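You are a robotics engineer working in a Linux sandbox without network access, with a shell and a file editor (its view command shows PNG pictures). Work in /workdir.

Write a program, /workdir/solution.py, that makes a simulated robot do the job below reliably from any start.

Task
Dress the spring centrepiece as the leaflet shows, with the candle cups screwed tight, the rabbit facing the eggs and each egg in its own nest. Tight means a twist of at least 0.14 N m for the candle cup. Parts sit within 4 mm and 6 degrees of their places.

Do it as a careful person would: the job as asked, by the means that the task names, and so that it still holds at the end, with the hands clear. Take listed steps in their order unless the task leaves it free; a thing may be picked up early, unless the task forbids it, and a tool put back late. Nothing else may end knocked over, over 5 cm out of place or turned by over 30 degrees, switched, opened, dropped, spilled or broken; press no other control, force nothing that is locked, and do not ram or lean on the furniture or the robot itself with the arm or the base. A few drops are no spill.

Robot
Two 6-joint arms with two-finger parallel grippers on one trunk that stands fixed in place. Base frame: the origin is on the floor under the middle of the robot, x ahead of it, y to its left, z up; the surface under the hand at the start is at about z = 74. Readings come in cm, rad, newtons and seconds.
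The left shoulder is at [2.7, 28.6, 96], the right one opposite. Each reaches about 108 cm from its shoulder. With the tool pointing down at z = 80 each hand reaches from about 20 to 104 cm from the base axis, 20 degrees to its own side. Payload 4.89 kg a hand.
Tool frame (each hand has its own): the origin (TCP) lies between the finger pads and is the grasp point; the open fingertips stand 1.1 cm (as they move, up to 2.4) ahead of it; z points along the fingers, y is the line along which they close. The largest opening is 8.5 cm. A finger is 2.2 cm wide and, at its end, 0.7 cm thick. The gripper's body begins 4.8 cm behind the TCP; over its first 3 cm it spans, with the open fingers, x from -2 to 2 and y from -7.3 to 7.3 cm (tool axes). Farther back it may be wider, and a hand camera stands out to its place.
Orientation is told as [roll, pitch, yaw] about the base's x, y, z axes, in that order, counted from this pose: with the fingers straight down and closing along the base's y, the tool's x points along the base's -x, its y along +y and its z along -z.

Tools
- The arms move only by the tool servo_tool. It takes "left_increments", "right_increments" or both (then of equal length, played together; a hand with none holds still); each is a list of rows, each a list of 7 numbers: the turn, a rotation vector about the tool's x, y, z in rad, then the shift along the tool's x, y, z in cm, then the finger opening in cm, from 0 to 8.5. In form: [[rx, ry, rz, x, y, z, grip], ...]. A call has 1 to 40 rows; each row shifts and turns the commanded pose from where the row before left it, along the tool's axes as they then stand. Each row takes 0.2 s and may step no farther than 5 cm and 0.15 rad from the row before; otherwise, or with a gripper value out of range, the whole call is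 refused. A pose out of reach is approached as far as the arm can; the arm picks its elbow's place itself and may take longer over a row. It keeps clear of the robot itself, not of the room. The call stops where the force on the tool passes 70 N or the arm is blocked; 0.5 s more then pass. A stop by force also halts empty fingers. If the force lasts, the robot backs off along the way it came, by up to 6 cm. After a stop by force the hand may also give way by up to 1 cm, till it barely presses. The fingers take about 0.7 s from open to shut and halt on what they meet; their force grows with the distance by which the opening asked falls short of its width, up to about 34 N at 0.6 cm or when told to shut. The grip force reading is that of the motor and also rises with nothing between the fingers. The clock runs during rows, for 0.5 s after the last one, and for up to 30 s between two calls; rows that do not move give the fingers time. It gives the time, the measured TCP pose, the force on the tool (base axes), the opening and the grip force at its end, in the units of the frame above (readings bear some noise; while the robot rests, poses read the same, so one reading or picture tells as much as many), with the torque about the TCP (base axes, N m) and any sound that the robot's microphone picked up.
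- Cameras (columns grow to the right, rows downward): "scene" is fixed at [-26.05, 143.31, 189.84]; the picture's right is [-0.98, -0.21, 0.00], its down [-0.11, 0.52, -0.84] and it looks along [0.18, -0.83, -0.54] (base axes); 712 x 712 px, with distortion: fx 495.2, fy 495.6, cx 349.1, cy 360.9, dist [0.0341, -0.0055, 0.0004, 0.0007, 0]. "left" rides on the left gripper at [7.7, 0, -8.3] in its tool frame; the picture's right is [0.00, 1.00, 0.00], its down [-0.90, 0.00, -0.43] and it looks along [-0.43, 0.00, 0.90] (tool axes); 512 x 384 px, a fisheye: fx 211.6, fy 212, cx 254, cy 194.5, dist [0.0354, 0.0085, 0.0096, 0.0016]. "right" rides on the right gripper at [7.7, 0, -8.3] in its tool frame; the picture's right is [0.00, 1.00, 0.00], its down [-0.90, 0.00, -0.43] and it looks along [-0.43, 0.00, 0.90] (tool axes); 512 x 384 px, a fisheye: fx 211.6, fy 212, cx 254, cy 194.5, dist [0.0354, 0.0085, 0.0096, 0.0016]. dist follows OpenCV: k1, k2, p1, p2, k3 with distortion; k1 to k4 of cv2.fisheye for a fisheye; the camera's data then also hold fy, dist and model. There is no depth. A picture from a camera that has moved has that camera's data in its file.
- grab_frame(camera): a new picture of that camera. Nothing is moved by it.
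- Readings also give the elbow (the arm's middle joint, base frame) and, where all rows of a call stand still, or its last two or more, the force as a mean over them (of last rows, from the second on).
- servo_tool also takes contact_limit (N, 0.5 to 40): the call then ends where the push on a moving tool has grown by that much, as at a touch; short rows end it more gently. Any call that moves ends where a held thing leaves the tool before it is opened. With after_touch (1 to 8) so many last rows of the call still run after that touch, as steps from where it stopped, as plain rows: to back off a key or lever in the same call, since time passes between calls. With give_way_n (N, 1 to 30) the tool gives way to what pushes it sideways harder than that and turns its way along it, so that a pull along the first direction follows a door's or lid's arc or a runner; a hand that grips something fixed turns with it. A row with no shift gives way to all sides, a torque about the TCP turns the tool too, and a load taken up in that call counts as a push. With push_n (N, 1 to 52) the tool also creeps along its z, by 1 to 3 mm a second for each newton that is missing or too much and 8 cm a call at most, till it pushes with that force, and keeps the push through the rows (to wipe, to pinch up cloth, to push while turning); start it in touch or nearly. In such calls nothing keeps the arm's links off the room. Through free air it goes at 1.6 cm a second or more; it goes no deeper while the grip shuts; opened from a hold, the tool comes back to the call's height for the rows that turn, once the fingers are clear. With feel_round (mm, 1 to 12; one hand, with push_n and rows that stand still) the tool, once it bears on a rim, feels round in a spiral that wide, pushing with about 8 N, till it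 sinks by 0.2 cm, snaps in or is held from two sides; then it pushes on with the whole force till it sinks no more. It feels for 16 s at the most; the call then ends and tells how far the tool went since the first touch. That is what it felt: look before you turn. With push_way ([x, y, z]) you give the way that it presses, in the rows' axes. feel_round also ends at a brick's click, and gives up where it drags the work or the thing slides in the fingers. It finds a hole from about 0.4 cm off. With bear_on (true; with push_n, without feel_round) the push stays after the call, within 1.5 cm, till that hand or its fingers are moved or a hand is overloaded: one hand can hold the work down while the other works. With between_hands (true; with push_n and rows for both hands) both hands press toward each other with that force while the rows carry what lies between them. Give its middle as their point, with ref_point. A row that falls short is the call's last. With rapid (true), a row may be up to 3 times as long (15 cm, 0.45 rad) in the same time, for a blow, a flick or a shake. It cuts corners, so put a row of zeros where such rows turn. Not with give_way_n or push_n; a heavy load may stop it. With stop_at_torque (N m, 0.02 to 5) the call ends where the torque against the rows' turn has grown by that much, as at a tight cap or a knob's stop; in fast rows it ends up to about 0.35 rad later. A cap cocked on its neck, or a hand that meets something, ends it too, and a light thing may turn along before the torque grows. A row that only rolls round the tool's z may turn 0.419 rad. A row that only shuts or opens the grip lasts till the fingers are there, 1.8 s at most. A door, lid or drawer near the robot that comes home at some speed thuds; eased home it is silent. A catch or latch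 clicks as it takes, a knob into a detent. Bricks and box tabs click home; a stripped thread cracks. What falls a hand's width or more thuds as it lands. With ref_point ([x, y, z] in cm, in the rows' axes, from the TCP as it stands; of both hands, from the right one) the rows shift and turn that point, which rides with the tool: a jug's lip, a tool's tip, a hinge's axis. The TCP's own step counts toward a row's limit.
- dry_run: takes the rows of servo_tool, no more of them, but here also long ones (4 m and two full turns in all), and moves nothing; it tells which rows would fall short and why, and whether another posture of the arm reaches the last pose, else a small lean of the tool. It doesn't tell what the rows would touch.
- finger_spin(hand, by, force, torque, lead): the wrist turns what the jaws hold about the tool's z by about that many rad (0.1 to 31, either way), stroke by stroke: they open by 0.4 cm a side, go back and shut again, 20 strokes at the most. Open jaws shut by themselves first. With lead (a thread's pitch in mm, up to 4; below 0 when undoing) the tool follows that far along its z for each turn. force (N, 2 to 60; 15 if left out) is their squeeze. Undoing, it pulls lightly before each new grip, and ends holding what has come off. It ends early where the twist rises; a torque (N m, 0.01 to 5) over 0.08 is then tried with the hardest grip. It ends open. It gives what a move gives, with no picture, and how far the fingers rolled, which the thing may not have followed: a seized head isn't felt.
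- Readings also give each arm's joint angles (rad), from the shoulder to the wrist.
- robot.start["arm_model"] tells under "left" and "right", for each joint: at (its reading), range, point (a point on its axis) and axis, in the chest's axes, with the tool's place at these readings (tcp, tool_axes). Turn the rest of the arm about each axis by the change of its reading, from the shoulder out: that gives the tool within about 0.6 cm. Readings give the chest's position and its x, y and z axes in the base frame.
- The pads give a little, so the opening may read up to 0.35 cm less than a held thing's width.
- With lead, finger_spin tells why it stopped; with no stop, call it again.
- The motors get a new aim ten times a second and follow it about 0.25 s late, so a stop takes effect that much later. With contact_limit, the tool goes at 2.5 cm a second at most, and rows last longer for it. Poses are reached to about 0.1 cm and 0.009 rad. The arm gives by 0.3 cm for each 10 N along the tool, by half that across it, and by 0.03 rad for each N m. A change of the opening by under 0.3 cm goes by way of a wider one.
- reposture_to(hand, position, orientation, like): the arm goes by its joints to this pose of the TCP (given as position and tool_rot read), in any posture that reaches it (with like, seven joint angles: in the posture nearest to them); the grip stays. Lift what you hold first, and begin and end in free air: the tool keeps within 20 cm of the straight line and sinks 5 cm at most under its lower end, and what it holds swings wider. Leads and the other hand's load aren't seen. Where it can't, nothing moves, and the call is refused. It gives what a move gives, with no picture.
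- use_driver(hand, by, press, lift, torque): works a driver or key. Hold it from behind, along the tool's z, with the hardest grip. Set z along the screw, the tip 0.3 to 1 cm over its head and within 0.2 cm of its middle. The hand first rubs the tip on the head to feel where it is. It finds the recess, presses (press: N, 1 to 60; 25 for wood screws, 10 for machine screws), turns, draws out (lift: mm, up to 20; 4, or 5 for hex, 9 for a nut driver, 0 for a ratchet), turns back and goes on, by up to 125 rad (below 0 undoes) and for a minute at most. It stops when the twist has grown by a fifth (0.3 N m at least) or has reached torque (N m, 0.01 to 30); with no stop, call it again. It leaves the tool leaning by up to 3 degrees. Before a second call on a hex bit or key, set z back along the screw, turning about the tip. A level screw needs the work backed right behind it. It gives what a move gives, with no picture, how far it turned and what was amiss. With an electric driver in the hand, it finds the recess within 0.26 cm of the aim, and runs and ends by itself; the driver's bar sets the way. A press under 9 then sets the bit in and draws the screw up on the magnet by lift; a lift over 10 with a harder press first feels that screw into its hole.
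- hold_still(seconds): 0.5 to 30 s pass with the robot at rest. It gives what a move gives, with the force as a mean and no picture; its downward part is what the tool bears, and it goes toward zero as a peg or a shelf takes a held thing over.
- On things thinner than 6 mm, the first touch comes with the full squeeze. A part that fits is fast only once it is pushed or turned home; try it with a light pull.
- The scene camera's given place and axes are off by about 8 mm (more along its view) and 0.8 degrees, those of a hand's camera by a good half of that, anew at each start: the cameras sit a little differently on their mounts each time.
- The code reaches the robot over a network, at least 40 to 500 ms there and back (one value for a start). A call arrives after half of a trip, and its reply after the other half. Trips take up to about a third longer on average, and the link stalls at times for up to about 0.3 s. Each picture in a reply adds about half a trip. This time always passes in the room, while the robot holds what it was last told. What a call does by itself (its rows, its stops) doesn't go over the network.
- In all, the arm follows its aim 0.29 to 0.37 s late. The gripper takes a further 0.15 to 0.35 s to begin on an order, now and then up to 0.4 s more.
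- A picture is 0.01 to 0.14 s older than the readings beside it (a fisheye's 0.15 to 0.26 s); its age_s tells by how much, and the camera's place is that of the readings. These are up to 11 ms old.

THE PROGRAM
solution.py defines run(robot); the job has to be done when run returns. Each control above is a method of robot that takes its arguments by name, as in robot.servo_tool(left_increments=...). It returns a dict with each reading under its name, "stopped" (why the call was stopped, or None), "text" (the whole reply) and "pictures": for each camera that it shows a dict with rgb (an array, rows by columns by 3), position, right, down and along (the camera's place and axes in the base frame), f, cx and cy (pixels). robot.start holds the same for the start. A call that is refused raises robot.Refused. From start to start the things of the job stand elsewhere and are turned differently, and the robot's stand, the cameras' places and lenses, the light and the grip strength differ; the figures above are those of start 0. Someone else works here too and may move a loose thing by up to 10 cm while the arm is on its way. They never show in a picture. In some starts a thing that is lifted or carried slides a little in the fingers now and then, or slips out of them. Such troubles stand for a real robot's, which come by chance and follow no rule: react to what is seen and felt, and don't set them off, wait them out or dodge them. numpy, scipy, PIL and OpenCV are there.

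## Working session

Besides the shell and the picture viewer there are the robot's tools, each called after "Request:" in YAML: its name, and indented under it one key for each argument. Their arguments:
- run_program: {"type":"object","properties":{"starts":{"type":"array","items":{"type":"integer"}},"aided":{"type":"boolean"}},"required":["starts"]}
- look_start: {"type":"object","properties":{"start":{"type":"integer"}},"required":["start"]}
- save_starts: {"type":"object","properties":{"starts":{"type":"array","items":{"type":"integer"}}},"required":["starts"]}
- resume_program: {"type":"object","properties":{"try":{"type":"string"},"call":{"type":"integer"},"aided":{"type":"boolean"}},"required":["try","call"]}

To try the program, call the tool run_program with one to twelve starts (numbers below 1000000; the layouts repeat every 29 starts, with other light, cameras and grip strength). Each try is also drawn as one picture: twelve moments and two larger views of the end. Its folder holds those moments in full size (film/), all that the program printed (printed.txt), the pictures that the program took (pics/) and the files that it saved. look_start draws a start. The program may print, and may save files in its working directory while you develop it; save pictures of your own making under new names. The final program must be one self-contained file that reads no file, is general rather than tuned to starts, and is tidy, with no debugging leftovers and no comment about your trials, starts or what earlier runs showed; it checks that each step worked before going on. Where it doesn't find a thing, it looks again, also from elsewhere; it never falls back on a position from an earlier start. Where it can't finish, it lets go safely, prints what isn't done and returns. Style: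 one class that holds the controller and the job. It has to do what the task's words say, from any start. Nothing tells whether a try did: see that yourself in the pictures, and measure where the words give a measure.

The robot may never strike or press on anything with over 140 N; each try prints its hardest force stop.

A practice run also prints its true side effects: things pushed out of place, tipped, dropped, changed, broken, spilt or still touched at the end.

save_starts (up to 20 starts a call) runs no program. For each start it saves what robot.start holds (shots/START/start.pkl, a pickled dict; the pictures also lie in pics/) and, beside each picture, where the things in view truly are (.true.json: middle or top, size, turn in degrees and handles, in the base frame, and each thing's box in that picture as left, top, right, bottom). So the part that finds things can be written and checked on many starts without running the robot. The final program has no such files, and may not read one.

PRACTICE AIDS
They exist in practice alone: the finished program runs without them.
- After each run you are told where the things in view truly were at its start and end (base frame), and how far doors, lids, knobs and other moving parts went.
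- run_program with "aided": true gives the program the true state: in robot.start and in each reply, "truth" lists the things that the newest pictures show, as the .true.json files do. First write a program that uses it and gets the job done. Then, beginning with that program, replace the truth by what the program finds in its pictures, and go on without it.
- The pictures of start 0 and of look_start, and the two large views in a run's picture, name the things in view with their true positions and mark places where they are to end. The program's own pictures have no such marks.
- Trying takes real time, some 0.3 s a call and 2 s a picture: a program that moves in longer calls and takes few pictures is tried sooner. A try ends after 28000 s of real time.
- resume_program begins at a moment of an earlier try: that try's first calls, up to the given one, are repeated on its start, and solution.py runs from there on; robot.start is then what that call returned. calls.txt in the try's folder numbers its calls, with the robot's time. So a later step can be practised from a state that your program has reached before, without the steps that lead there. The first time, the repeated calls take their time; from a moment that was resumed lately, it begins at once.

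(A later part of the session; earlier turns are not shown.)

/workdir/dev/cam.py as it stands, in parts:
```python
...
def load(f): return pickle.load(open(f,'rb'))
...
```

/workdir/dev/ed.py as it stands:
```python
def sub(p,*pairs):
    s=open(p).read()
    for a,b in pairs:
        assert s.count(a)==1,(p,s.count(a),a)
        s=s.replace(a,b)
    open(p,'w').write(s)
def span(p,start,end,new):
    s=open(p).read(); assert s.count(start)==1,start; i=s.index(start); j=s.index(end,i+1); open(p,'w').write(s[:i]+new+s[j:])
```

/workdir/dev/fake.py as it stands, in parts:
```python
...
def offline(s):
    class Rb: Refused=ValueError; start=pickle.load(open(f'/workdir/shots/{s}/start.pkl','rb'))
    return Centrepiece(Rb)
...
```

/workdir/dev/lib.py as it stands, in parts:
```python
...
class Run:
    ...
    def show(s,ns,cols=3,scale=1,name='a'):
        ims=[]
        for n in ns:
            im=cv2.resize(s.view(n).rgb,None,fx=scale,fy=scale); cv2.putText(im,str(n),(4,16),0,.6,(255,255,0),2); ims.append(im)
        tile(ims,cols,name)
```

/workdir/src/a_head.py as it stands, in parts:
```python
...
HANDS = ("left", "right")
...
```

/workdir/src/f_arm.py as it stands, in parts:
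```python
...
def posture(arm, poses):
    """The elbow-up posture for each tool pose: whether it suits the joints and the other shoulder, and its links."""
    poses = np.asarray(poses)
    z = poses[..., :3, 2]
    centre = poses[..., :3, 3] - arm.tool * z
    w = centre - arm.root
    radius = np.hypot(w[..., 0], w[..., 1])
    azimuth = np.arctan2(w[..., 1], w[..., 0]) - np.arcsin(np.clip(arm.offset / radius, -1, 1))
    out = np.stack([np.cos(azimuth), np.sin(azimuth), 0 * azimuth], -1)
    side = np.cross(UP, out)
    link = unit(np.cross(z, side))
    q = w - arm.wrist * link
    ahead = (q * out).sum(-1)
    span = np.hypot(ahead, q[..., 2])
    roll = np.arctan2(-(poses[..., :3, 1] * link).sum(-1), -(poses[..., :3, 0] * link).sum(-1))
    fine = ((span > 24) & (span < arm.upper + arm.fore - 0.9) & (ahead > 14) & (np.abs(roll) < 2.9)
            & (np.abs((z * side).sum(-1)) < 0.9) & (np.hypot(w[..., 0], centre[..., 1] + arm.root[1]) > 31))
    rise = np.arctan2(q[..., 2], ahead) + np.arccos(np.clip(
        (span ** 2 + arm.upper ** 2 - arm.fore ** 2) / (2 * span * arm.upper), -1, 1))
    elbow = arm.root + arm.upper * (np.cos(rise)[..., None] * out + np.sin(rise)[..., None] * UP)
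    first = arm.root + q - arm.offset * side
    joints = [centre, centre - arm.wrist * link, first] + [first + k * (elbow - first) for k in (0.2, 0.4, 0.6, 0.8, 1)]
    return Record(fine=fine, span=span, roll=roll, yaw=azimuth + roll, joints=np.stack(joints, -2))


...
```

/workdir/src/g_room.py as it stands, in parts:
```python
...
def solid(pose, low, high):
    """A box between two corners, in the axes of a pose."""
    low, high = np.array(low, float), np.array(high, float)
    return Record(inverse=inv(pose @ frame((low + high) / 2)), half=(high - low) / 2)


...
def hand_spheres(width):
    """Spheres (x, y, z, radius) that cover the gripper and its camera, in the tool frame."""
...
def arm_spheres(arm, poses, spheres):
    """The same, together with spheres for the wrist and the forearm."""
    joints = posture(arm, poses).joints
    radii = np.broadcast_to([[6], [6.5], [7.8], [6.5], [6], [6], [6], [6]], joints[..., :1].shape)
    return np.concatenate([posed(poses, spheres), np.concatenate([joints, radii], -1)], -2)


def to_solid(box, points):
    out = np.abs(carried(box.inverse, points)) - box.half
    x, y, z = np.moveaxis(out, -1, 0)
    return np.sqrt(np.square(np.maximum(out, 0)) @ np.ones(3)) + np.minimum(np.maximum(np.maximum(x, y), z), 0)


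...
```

View /workdir/dev/a.png

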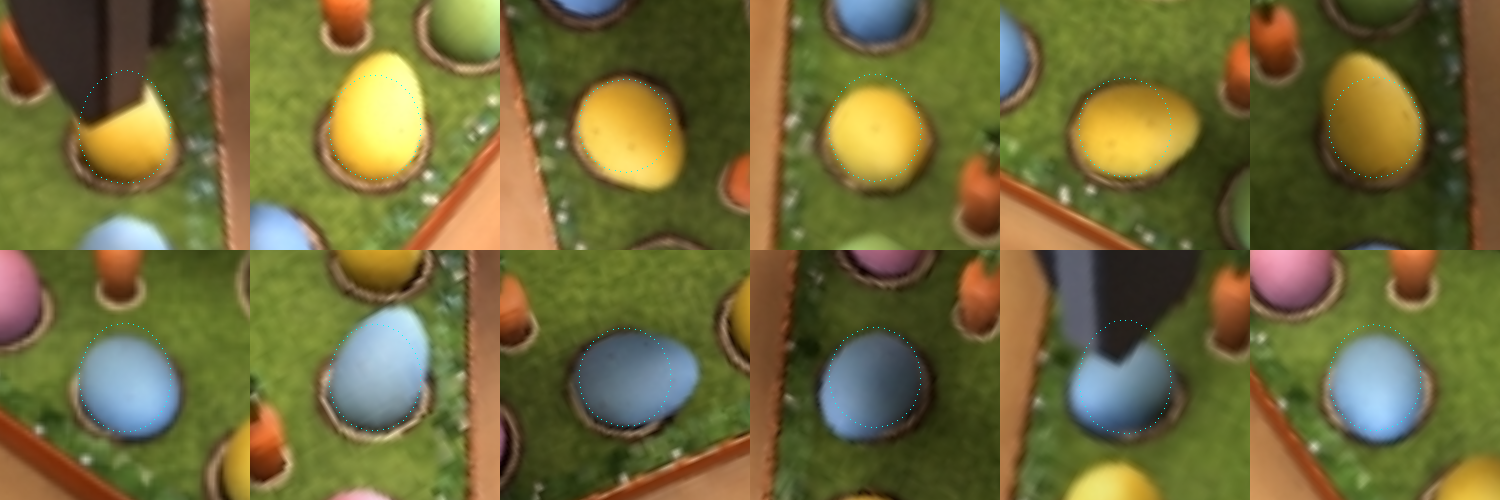

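```bash
cd /workdir && sed -n 17,75p runs/020_start24/log.txt | cut -c1-190; sed -n 112,135p runs/020_start24/calls.txt | cut -c1-260
```

```text
[92 316]   lower FAILED [-0.04  0.01  0.5 ] [3.5, 0.0, -1.8]
[96 319]   held 0.75/1.0 [-0.03  0.03  0.05] [0. 0. 0.] bed [-0.02  0.02] 
[98 332]    servo_tool left {'push_n': 8, 'feel_round': 3.0} stopped in row 4 (left hand): it sank and bears again, or is held from two sides; the commanded pose is now the measured one [-2.
[98 332]   lower True [-0.15  0.03 -0.07] [-2.5, 2.7, 1.4]
[103 338]   inspect candle cup True 0.73/1.9 [-0.07  0.01 -0.06] [-1.2 -0.2  0. ]
[106 412]    finger_spin left {'hand': 'left', 'by': 24, 'force': 15, 'torque': 0.2, 'lead': np.float64(1.2)} None [-0.9, -0.1, 0.5] 7.37 18.326 [71.46 -8.4  80.07] 
[107 435]    finger_spin left {'hand': 'left', 'by': 24, 'force': 15, 'torque': 0.2, 'lead': np.float64(1.2)} the twist at the wrist rose to the torque asked for [-0.7, -0.6, -0.4] 7.37 0.15
[109 438] PLAN fence [66.95 12.37 74.97] lean 1 right  [  7.88 -11.     1.2 ] cost 1.3 tilt 1 0 room 1.9 1.5 cpu 64
[113 449]   near 0.93 [-0.03  0.01 -0.  ] [-0.  -0.3 -0.1] 
[116 458]   width 0.79 0.79
[121 473]   held 0.82/1.2 [ 0.   -0.   -0.03] [ 0. -0. -0.] bed [-0.05 -0.02] 
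[122 477]   lower FAILED [-0.    0.13  3.85] [0.1, 0.2, -0.8]
[126 479]   held 0.85/1.2 [ 0.01 -0.01  0.05] [-0. -0. -0.] bed [-0.01 -0.  ] 
[127 484]   lower FAILED [ 0.02 -0.09  3.88] [-0.7, -0.7, -1.2]
[131 486]   held 0.83/1.1 [-0.01  0.    0.  ] [-0. -0. -0.] bed [-0. -0.] 
[132 491]   lower FAILED [0.05 0.06 3.76] [0.0, -0.7, 0.2]
[136 494]   held 0.85/1.1 [ 0.    0.   -0.03] [-0. -0. -0.] bed [-0.01  0.  ] 
[137 498]   lower FAILED [-0.06 -0.05  3.91] [0.0, -0.2, 0.0]
[141 500]   held 0.86/1.2 [ 0.   -0.02  0.01] [-0. -0. -0.] bed [0.01 0.  ] 
[142 505]   lower FAILED [0.04 0.06 4.11] [0.5, -0.6, -0.2]
[146 508]   held 0.88/1.2 [-0.    0.02  0.02] [-0. -0. -0.] bed [ 0.01 -0.01] 
[147 512]   lower FAILED [0.05 0.02 4.01] [-0.2, -0.3, -0.8]
[148 514] TROUBLE fill RuntimeError("the fence didn't go into its place")
[150 522] DROP fence [ 72.99 -17.13  83.75] rel bed [ 4.6  -0.78  9.78]
[151 528]   lose fence [66.83 12.38 79.35]
[151 528] TROUBLE put_back RuntimeError('the fence slipped out of the fingers')
[151 528] PLAN fence [72.43 13.21 74.97] lean 0 right  [  7.88 -11.     1.2 ] cost 1.4 tilt 0 0 room 1.9 1.5 cpu 74
[154 532]   near 0.95 [-0.02  0.03  0.  ] [ 0.1  0.  -0.1] 
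[157 541]   width 0.8 0.8
[162 555]   held 0.84/1.1 [-0.01 -0.02 -0.04] [-0. -0. -0.] bed [-0.02  0.02] 
[163 558]   lower FAILED [ 0.12 -0.08  4.47] [0.3, 0.3, 0.4]
[167 561]   held 0.81/1.1 [ 0.   -0.01  0.03] [-0. -0. -0.] bed [0.01 0.01] 
[168 566]   lower FAILED [ 0.11 -0.07  4.41] [0.1, -0.9, -0.4]
[172 568]   held 0.82/1.1 [ 0.    0.   -0.02] [-0. -0. -0.] bed [ 0. -0.] 
[173 573]   lower FAILED [ 0.11 -0.07  4.39] [0.2, 0.6, 0.4]
[177 575]   held 0.82/1.1 [ 0.   -0.    0.02] [-0. -0. -0.] bed [0. 0.] 
[178 579]   lower FAILED [0.11 0.03 4.4 ] [-0.2, -0.4, 0.3]
[182 582]   held 0.83/1.1 [0.   0.01 0.01] [-0. -0. -0.] bed [-0. -0.] 
[183 586]   lower FAILED [0.1  0.04 4.41] [-0.8, 0.3, -0.6]
[187 588]   held 0.83/1.1 [-0.   -0.   -0.02] [-0. -0.  0.] bed [0. 0.] 
[188 592]   lower FAILED [0.11 0.04 4.39] [-0.2, 0.3, 0.2]
[189 593] TROUBLE fill RuntimeError("the fence didn't go into its place")
[195 606]   held 0.83/1.1 [-0.02 -0.03 -0.07] [-0.  0.  0.] bed [-0.01 -0.  ] 
[196 614]   lower True [-0.22 -0.13 -0.1 ] [0.0, -1.7, 0.7]
[198 618] PLAN fence [77.84 14.12 74.97] lean 0 right  [  7.88 -11.     1.2 ] cost 1.9 tilt 15 15 room 2.0 1.6 cpu 86
[201 622]   near 0.75 [-0.2  -0.04 -0.  ] [-0.1  0.2 -0.1] 
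[204 631]   width 0.8 0.8
[207 643] TROUBLE fill RuntimeError("the left hand didn't get where it was sent (it fell short)")
[213 655]   held 0.88/1.2 [-0.03 -0.06 -0.11] [-0. -0. -0.] bed [-0.02  0.01] 
[215 663]    servo_tool right {'push_n': 8, 'give_way_n': 2} None [-1.3, -1.4, 7.9] 0.8  [77.45 14.11 82.39] 
[215 663]   lower FAILED [-0.21  0.16  1.5 ] [-1.3, -1.4, 7.9]
[219 667]   held 0.88/1.2 [ 0.   -0.01  0.05] [-0.  0.  0.] bed [-0.    0.01] 
[221 675]    servo_tool right {'push_n': 8, 'give_way_n': 2} None [-0.4, 0.2, -0.4] 0.8  [77.67 13.83 80.9 ] 
[221 675]   lower True [ 0.04 -0.1   0.06] [-0.4, 0.2, -0.4]
[223 679] PLAN fence [72.24 13.14 74.87] lean 0 right  [  7.88 -11.     1.2 ] cost 2.3 tilt 15 15 room 1.7 1.6 cpu 91
[226 683]   near 0.55 [-0.09  0.05  0.1 ] [0.1 0.1 0.1] 
[229 692]   width 0.8 0.8
[232 704] TROUBLE fill RuntimeError("the left hand didn't get where it was sent (it fell short)")
[238 721]   held 0.80/1.2 [-0.03 -0.07 -0.01] [-0.  0.  0.] bed [ 0.01 -0.01] 
112 449.4 s hold_still
113 449.8 s grab_frame
114 454.9 s servo_tool
115 456.7 s servo_tool
116 458.5 s servo_tool
117 465.7 s servo_tool
118 471.2 s servo_tool
119 472.7 s hold_still
120 473.1 s grab_frame
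121 473.8 s grab_frame
122 476.7 s servo_tool
123 477.9 s servo_tool
124 479.4 s hold_still
125 479.8 s grab_frame
126 480.5 s grab_frame
127 483.8 s servo_tool
128 485.0 s servo_tool
129 486.4 s hold_still
130 486.9 s grab_frame
131 487.6 s grab_frame
132 491.1 s servo_tool
133 492.3 s servo_tool
134 493.7 s hold_still
135 494.1 s grab_frame
```

```bash
cd /workdir && cat > /tmp/v.py <<'E'
exec(open('/workdir/dev/lib.py').read())
R=Run('020_start24'); ns=[r['n'] for r in R.rec if 118<=r['n']<=132 or 158<=r['n']<=163]; print(ns)
for r in R.rec:
    if r['n'] in ns: print(r['n'],r['hand'],{h:(T[:3,3],T[:3,2]) for h,(T,w) in r['grippers'].items()})
R.show(ns[:6],3)
E
python /tmp/v.py
```

```text
[120, 121, 125, 126, 130, 131, 161, 162]
120 left {'left': (array([ 52.94, -21.21, 100.1 ]), array([ 0.53, -0.14, -0.84])), 'right': (array([ 75.54, -27.47,  85.11]), array([-0.  ,  0.01, -1.  ]))}
121 right {'left': (array([ 52.94, -21.21, 100.1 ]), array([ 0.53, -0.14, -0.84])), 'right': (array([ 75.54, -27.47,  85.11]), array([-0.  ,  0.01, -1.  ]))}
125 left {'left': (array([ 52.94, -21.22, 100.09]), array([ 0.53, -0.14, -0.84])), 'right': (array([ 75.55, -27.56,  85.49]), array([-0.  , -0.01, -1.  ]))}
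126 right {'left': (array([ 52.94, -21.22, 100.09]), array([ 0.53, -0.14, -0.84])), 'right': (array([ 75.55, -27.56,  85.49]), array([-0.  , -0.01, -1.  ]))}
130 left {'left': (array([ 52.94, -21.22, 100.09]), array([ 0.53, -0.14, -0.84])), 'right': (array([ 75.53, -27.48,  85.38]), array([ 0.01, -0.  , -1.  ]))}
131 right {'left': (array([ 52.94, -21.22, 100.09]), array([ 0.53, -0.14, -0.84])), 'right': (array([ 75.53, -27.48,  85.38]), array([ 0.01, -0.  , -1.  ]))}
161 left {'left': (array([ 53.66, -21.72, 100.64]), array([ 0.52, -0.14, -0.84])), 'right': (array([ 75.62, -27.52,  85.47]), array([ 0.,  0., -1.]))}
162 right {'left': (array([ 53.66, -21.72, 100.64]), array([ 0.52, -0.14, -0.84])), 'right': (array([ 75.62, -27.52,  85.47]), array([ 0.,  0., -1.]))}
```

View /workdir/dev/a.png

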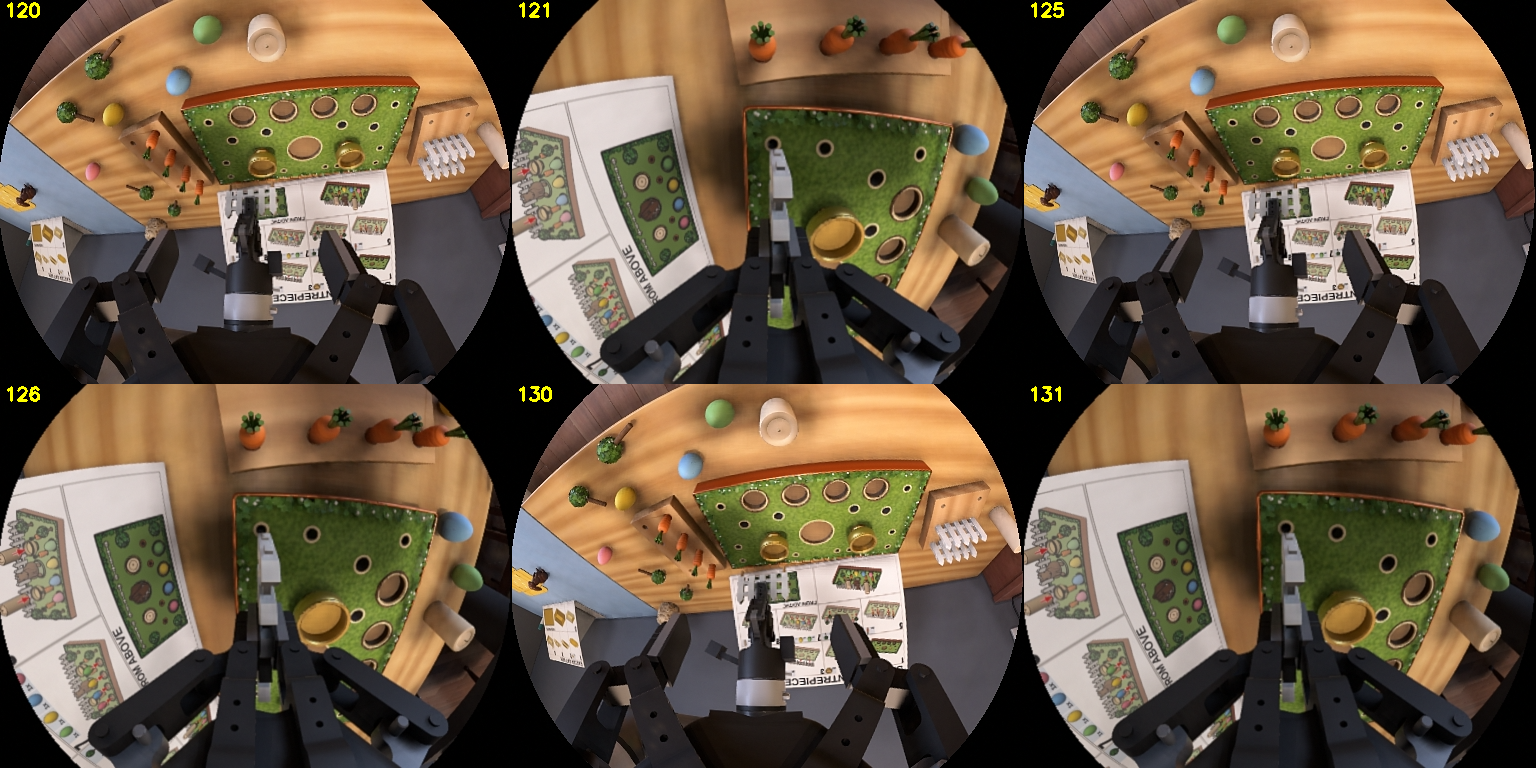

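View /workdir/runs/020_start24/film.png

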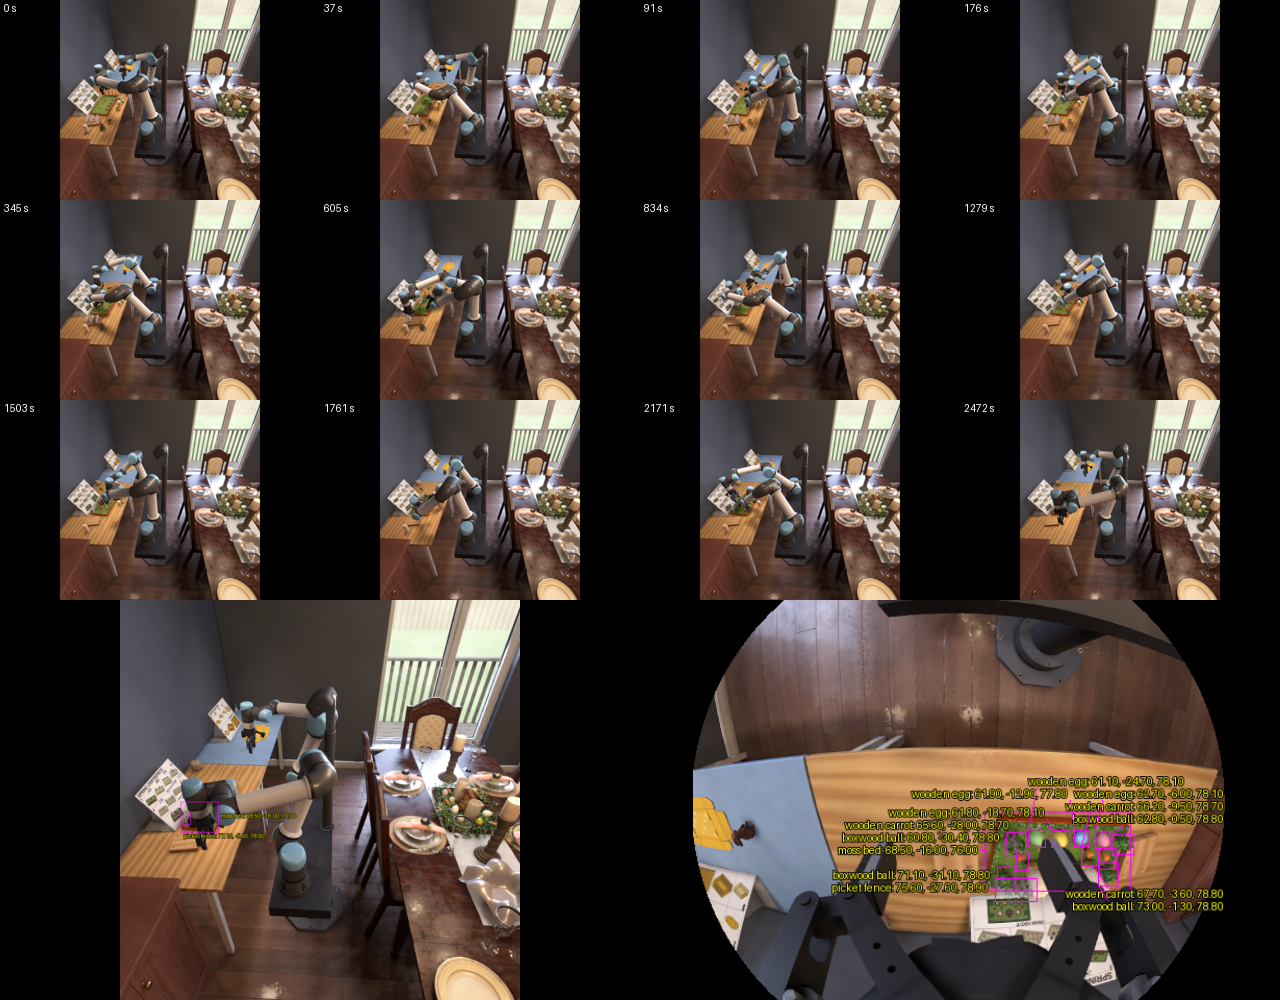

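```bash
cd /workdir && cat > /tmp/v.py <<'E'
exec(open('/workdir/dev/fake.py').read())
c=offline(24)
m=c.robot.start['arm_model']['left']
print(np.array(m['point'])+c.robot.start['chest position']); print(np.array(m['axis'])); print(m['at'],m['tcp']); print(c.arms['left'])
print(posture(c.arms['left'],c.aim['left']).joints)
import glob
def pair(g):
    S={h:arm_spheres(c.arms[h],g[h][0][None],hand_spheres(g[h][1]))[0] for h in HANDS}
    D=cdist(S['left'][:,:3],S['right'][:,:3])-S['left'][:,3:]-S['right'][:,3]
    i,j=np.unravel_index(D.argmin(),D.shape); n=len(D)
    return D.min(),i-n,j-n,S['left'][i],S['right'][j]
R=Run('020_start24')
for r in R.rec:
    if r['n'] in(120,161): print(pair(r['grippers'])); [print(h,posture(c.arms[h],r['grippers'][h][0]).joints) for h in HANDS]
out=[]
for d in sorted(glob.glob('runs/0[12][05-7]_start*/records.pkl')):
    try: rec=pickle.load(open(d,'rb'))
    except Exception: continue
    for r in rec:
        if r['hand']=='left' and r['held']:
            p=pair(r['grippers'])
            if p[0]<6.5: out.append((round(p[0],1),p[1],p[2],d[5:-12],r['n'],r['held']))
for o in sorted(out)[:60]: print(o)
E
python /tmp/v.py; ls runs/020_start24/film
```

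```text
[[  5.99  41.99  95.98]
 [ -0.53  29.83  95.98]
 [ -0.53  29.83  95.98]
 [ 18.75  34.36 135.8 ]
 [ 53.23  15.89 133.14]
 [ 47.23   4.69 133.14]
 [ 56.04  -0.03 123.14]]
[[ 0.    0.   -1.  ]
 [ 0.47  0.88  0.  ]
 [ 0.    0.    0.  ]
 [ 0.47  0.88  0.  ]
 [-0.47 -0.88  0.  ]
 [ 0.88 -0.47 -0.  ]
 [ 0.    0.    1.  ]]
[0.49183, 0.35709, 0.0, 1.2816, 1.63852, 1.5708, 0.49183] [56.05, -0.02, 12.96]
namespace(root=array([ 5.99, 41.99, 95.98]), offset=np.float64(-13.406547841600819), upper=np.float64(42.501348332793306), fore=np.float64(39.20599564631053), wrist=np.float64(9.995798999999995), tool=np.float64(24.199119099991186))
[[ 56.06  -0.02 133.17]
 [ 47.25   4.7  133.17]
 [ 53.57  16.52 133.17]
 [ 46.68  20.21 133.7 ]
 [ 39.78  23.9  134.22]
 [ 32.88  27.59 134.75]
 [ 25.99  31.29 135.27]
 [ 19.09  34.98 135.8 ]]
(np.float64(7.221638566836594), np.int64(-9), np.int64(-7), array([ 51.15, -20.71, 110.82,   2.4 ]), array([ 65.56, -27.78, 109.31,   6.5 ]))
left [[ 40.17 -17.77 120.37]
 [ 34.41 -11.13 115.61]
 [ 44.53  -2.34 115.61]
 [ 39.84   3.06 118.83]
 [ 35.15   8.45 122.05]
 [ 30.46  13.85 125.28]
 [ 25.77  19.24 128.5 ]
 [ 21.08  24.64 131.72]]
right [[ 75.55 -27.64 109.31]
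 [ 65.56 -27.78 109.31]
 [ 65.74 -41.18 109.31]
 [ 59.02 -41.27 113.35]
 [ 52.3  -41.37 117.38]
 [ 45.58 -41.46 121.42]
 [ 38.86 -41.55 125.45]
 [ 32.14 -41.65 129.48]]
(np.float64(6.338150597901416), np.int64(-9), np.int64(-7), array([ 51.92, -21.19, 111.37,   2.4 ]), array([ 65.57, -27.74, 109.65,   6.5 ]))
left [[ 40.99 -18.22 120.96]
 [ 35.19 -11.61 116.21]
 [ 45.27  -2.76 116.21]
 [ 40.5    2.67 119.25]
 [ 35.74   8.1  122.3 ]
 [ 30.97  13.53 125.35]
 [ 26.21  18.96 128.4 ]
 [ 21.44  24.39 131.44]]
right [[ 75.57 -27.59 109.67]
 [ 65.57 -27.74 109.65]
 [ 65.77 -41.14 109.65]
 [ 59.02 -41.23 113.63]
 [ 52.27 -41.33 117.62]
 [ 45.52 -41.43 121.61]
 [ 38.77 -41.53 125.59]
 [ 32.02 -41.63 129.58]]
(np.float64(2.3), np.int64(-9), np.int64(-6), '016_start5', 331, 'boxwood ball')
(np.float64(2.4), np.int64(-9), np.int64(-6), '016_start5', 320, 'boxwood ball')
(np.float64(2.7), np.int64(-9), np.int64(-6), '016_start5', 325, 'boxwood ball')
(np.float64(3.4), np.int64(-44), np.int64(-49), '020_start21', 245, 'fence')
(np.float64(3.4), np.int64(-31), np.int64(-38), '020_start22', 178, 'fence')
(np.float64(3.6), np.int64(-33), np.int64(-43), '020_start24', 349, 'fence')
(np.float64(3.6), np.int64(-31), np.int64(-27), '020_start25', 183, 'fence')
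(np.float64(3.7), np.int64(-9), np.int64(-7), '017_start14', 65, 'candle cup')
(np.float64(3.8), np.int64(-33), np.int64(-34), '016_start9', 299, 'boxwood ball')
(np.float64(3.8), np.int64(-33), np.int64(-28), '020_start24', 301, 'fence')
(np.float64(3.8), np.int64(-9), np.int64(-33), '017_start20', 83, 'candle cup')
(np.float64(3.8), np.int64(-7), np.int64(-9), '016_start12', 84, 'candle cup')
(np.float64(3.8), np.int64(-7), np.int64(-9), '016_start12', 89, 'candle cup')
(np.float64(3.9), np.int64(-33), np.int64(-9), '017_start15', 398, 'pink egg')
(np.float64(3.9), np.int64(-30), np.int64(-7), '017_start14', 342, 'boxwood ball')
(np.float64(3.9), np.int64(-9), np.int64(-33), '017_start20', 88, 'candle cup')
(np.float64(3.9), np.int64(-9), np.int64(-8), '020_start26', 334, 'carrot')
(np.float64(3.9), np.int64(-9), np.int64(-8), '020_start26', 623, 'pink egg')
(np.float64(3.9), np.int64(-9), np.int64(-7), '017_start17', 498, 'green egg')
(np.float64(3.9), np.int64(-7), np.int64(-9), '017_start18', 62, 'candle cup')
(np.float64(4.0), np.int64(-33), np.int64(-34), '017_start20', 294, 'boxwood ball')
(np.float64(4.0), np.int64(-18), np.int64(-49), '017_start14', 176, 'fence')
(np.float64(4.0), np.int64(-9), np.int64(-8), '020_start26', 569, 'yellow egg')
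(np.float64(4.1), np.int64(-49), np.int64(-9), '017_start14', 579, 'blue egg')
(np.float64(4.1), np.int64(-49), np.int64(-9), '020_start26', 551, 'green egg')
(np.float64(4.1), np.int64(-33), np.int64(-34), '017_start17', 291, 'boxwood ball')
(np.float64(4.1), np.int64(-33), np.int64(-18), '017_start14', 369, 'boxwood ball')
(np.float64(4.1), np.int64(-18), np.int64(-49), '016_start0', 174, 'fence')
(np.float64(4.1), np.int64(-9), np.int64(-33), '020_start24', 791, 'pink egg')
(np.float64(4.1), np.int64(-9), np.int64(-8), '016_start2', 448, 'blue egg')
(np.float64(4.1), np.int64(-9), np.int64(-8), '017_start14', 234, 'carrot')
(np.float64(4.1), np.int64(-9), np.int64(-8), '017_start15', 380, 'blue egg')
(np.float64(4.1), np.int64(-9), np.int64(-8), '020_start23', 553, 'pink egg')
(np.float64(4.1), np.int64(-9), np.int64(-8), '020_start25', 429, 'yellow egg')
(np.float64(4.1), np.int64(-9), np.int64(-7), '016_start0', 133, 'fence')
(np.float64(4.1), np.int64(-9), np.int64(-7), '016_start5', 259, 'carrot')
(np.float64(4.1), np.int64(-9), np.int64(-7), '016_start6', 256, 'carrot')
(np.float64(4.1), np.int64(-9), np.int64(-7), '017_start19', 240, 'carrot')
(np.float64(4.1), np.int64(-7), np.int64(-9), '020_start22', 89, 'candle cup')
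(np.float64(4.2), np.int64(-33), np.int64(-34), '016_start6', 355, 'boxwood ball')
(np.float64(4.2), np.int64(-33), np.int64(-34), '016_start9', 272, 'boxwood ball')
(np.float64(4.2), np.int64(-33), np.int64(-34), '016_start9', 294, 'boxwood ball')
(np.float64(4.2), np.int64(-33), np.int64(-34), '017_start17', 286, 'boxwood ball')
(np.float64(4.2), np.int64(-33), np.int64(-18), '017_start14', 477, 'boxwood ball')
(np.float64(4.2), np.int64(-33), np.int64(-9), '017_start19', 429, 'pink egg')
(np.float64(4.2), np.int64(-33), np.int64(-9), '017_start20', 400, 'green egg')
(np.float64(4.2), np.int64(-9), np.int64(-8), '020_start25', 447, 'blue egg')
(np.float64(4.2), np.int64(-9), np.int64(-8), '020_start26', 300, 'carrot')
(np.float64(4.2), np.int64(-9), np.int64(-8), '020_start26', 587, 'blue egg')
(np.float64(4.2), np.int64(-9), np.int64(-7), '016_start6', 65, 'candle cup')
(np.float64(4.2), np.int64(-9), np.int64(-7), '020_start23', 65, 'candle cup')
(np.float64(4.3), np.int64(-49), np.int64(-9), '020_start26', 61, 'candle cup')
(np.float64(4.3), np.int64(-33), np.int64(-34), '016_start12', 342, 'boxwood ball')
(np.float64(4.3), np.int64(-33), np.int64(-34), '016_start7', 287, 'boxwood ball')
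(np.float64(4.3), np.int64(-33), np.int64(-34), '016_start9', 277, 'boxwood ball')
(np.float64(4.3), np.int64(-33), np.int64(-34), '017_start20', 382, 'boxwood ball')
(np.float64(4.3), np.int64(-33), np.int64(-34), '020_start26', 66, 'candle cup')
(np.float64(4.3), np.int64(-33), np.int64(-18), '017_start14', 374, 'boxwood ball')
(np.float64(4.3), np.int64(-33), np.int64(-18), '017_start14', 379, 'boxwood ball')
(np.float64(4.3), np.int64(-33), np.int64(-18), '017_start14', 384, 'boxwood ball')
00_0s.png
01_37s.png
02_91s.png
03_176s.png
04_345s.png
05_605s.png
06_834s.png
07_1279s.png
08_1503s.png
09_1761s.png
10_2171s.png
11_2472s.png
```

```bash
cd /workdir && python - <<'E'
exec(open('dev/ed.py').read())
sub('src/f_arm.py',("""    joints = [centre, centre - arm.wrist * link, first] + [first + k * (elbow - first) for k in (0.2, 0.4, 0.6, 0.8, 1)]
""","""    joints = ([centre, centre - arm.wrist * link] + [first + k * (elbow - first) for k in (0, 0.2, 0.4, 0.6, 0.8, 1)]
              + [elbow + k * (arm.root - elbow) + arm.offset * side for k in (0, 0.22, 0.44)])
"""))
sub('src/g_room.py',("""    \"\"\"The same, together with spheres for the wrist and the forearm.\"\"\"""","""    \"\"\"The same, together with spheres for the wrist, the forearm and the upper arm.\"\"\""""),
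("""np.broadcast_to([[6], [6.5], [7.8], [6.5], [6], [6], [6], [6]], joints[..., :1].shape)""","""np.broadcast_to(np.c_[[6, 6.5, 7.8, 6.5, 6, 6, 6, 6, 8, 6.5, 6.5]], joints[..., :1].shape)"""))
E
cat > /tmp/v.py <<'E'
exec(open('/workdir/dev/fake.py').read())
c=offline(24)
print(c.robot.start['arm_model']['right']['point'], c.arms['right'])
import glob
pil=solid(np.eye(4),[-50,-15,0],[14,15,200])
def pair(g):
    S={h:arm_spheres(c.arms[h],g[h][0][None],hand_spheres(g[h][1]))[0] for h in HANDS}
    D=cdist(S['left'][:,:3],S['right'][:,:3])-S['left'][:,3:]-S['right'][:,3]
    n=len(D); D[:-3,:-3]=99
    i,j=np.unravel_index(D.argmin(),D.shape)
    return D.min(),i-n,j-n,min((to_solid(pil,S[h][-3:,:3])-S[h][-3:,3]).min() for h in HANDS)
out=[];P=[]
for d in sorted(glob.glob('runs/0[12][05-7]_start*/records.pkl')):
    try: rec=pickle.load(open(d,'rb'))
    except Exception: continue
    for r in rec:
        if r['hand']=='left':
            p=pair(r['grippers']); P.append(p[3])
            if p[0]<6.5: out.append((round(float(p[0]),1),int(p[1]),int(p[2]),d[5:-12],r['n'],r['held']))
for o in sorted(out)[:50]: print(o)
print(np.percentile(P,[0,1,5,10,20,50]))
E
python /tmp/v.py
```

```text
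[[6.0, -42.0, 0.0], [11.95, -29.55, 0.0], [11.95, -29.55, 0.0], [-1.94, -37.43, 41.51], [31.61, -53.47, 29.12], [37.09, -42.02, 29.12], [46.11, -46.33, 19.12]] namespace(root=array([  5.99, -42.01,  95.98]), offset=np.float64(13.401372000000002), upper=np.float64(42.50171587186884), fore=np.float64(39.19643210189942), wrist=np.float64(9.996706999999994), tool=np.float64(24.200000000000003))
(-1.0, -3, -10, '016_start5', 343, None)
(1.6, -3, -10, '020_start23', 399, None)
(2.1, -11, -3, '020_start24', 120, 'fence')
(2.1, -11, -3, '020_start24', 161, 'fence')
(2.1, -11, -3, '020_start24', 166, 'fence')
(2.1, -11, -3, '020_start24', 171, 'fence')
(2.1, -11, -3, '020_start24', 176, 'fence')
(2.1, -11, -3, '020_start24', 181, 'fence')
(2.1, -11, -3, '020_start24', 186, 'fence')
(2.2, -11, -3, '020_start24', 125, 'fence')
(2.2, -11, -3, '020_start24', 135, 'fence')
(2.2, -11, -3, '020_start24', 140, 'fence')
(2.2, -11, -3, '020_start24', 145, 'fence')
(2.3, -11, -3, '020_start24', 130, 'fence')
(2.4, -11, -3, '016_start2', 695, 'boxwood ball')
(3.1, -11, -3, '017_start17', 121, 'fence')
(3.5, -11, -3, '017_start17', 126, 'fence')
(3.6, -11, -3, '017_start17', 132, 'fence')
(3.8, -3, -10, '020_start23', 392, 'boxwood ball')
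(3.9, -10, -3, '015_start1', 356, None)
(4.1, -3, -10, '017_start17', 401, 'boxwood ball')
(4.2, -11, -3, '016_start2', 701, None)
(4.6, -11, -3, '016_start12', 364, 'boxwood ball')
(4.9, -3, -10, '017_start17', 406, 'boxwood ball')
(5.3, -11, -3, '017_start17', 140, None)
(5.5, -11, -1, '017_start14', 523, 'boxwood ball')
(5.6, -11, -1, '017_start14', 518, 'boxwood ball')
(5.7, -11, -3, '016_start12', 370, None)
(5.7, -10, -3, '015_start1', 350, 'boxwood ball')
(5.8, -11, -3, '020_start24', 636, 'boxwood ball')
(6.0, -3, -7, '017_start17', 413, None)
(6.1, -11, -1, '017_start14', 530, None)
[-12.29  -7.45  -4.56  -2.92  -1.3    1.17]
```

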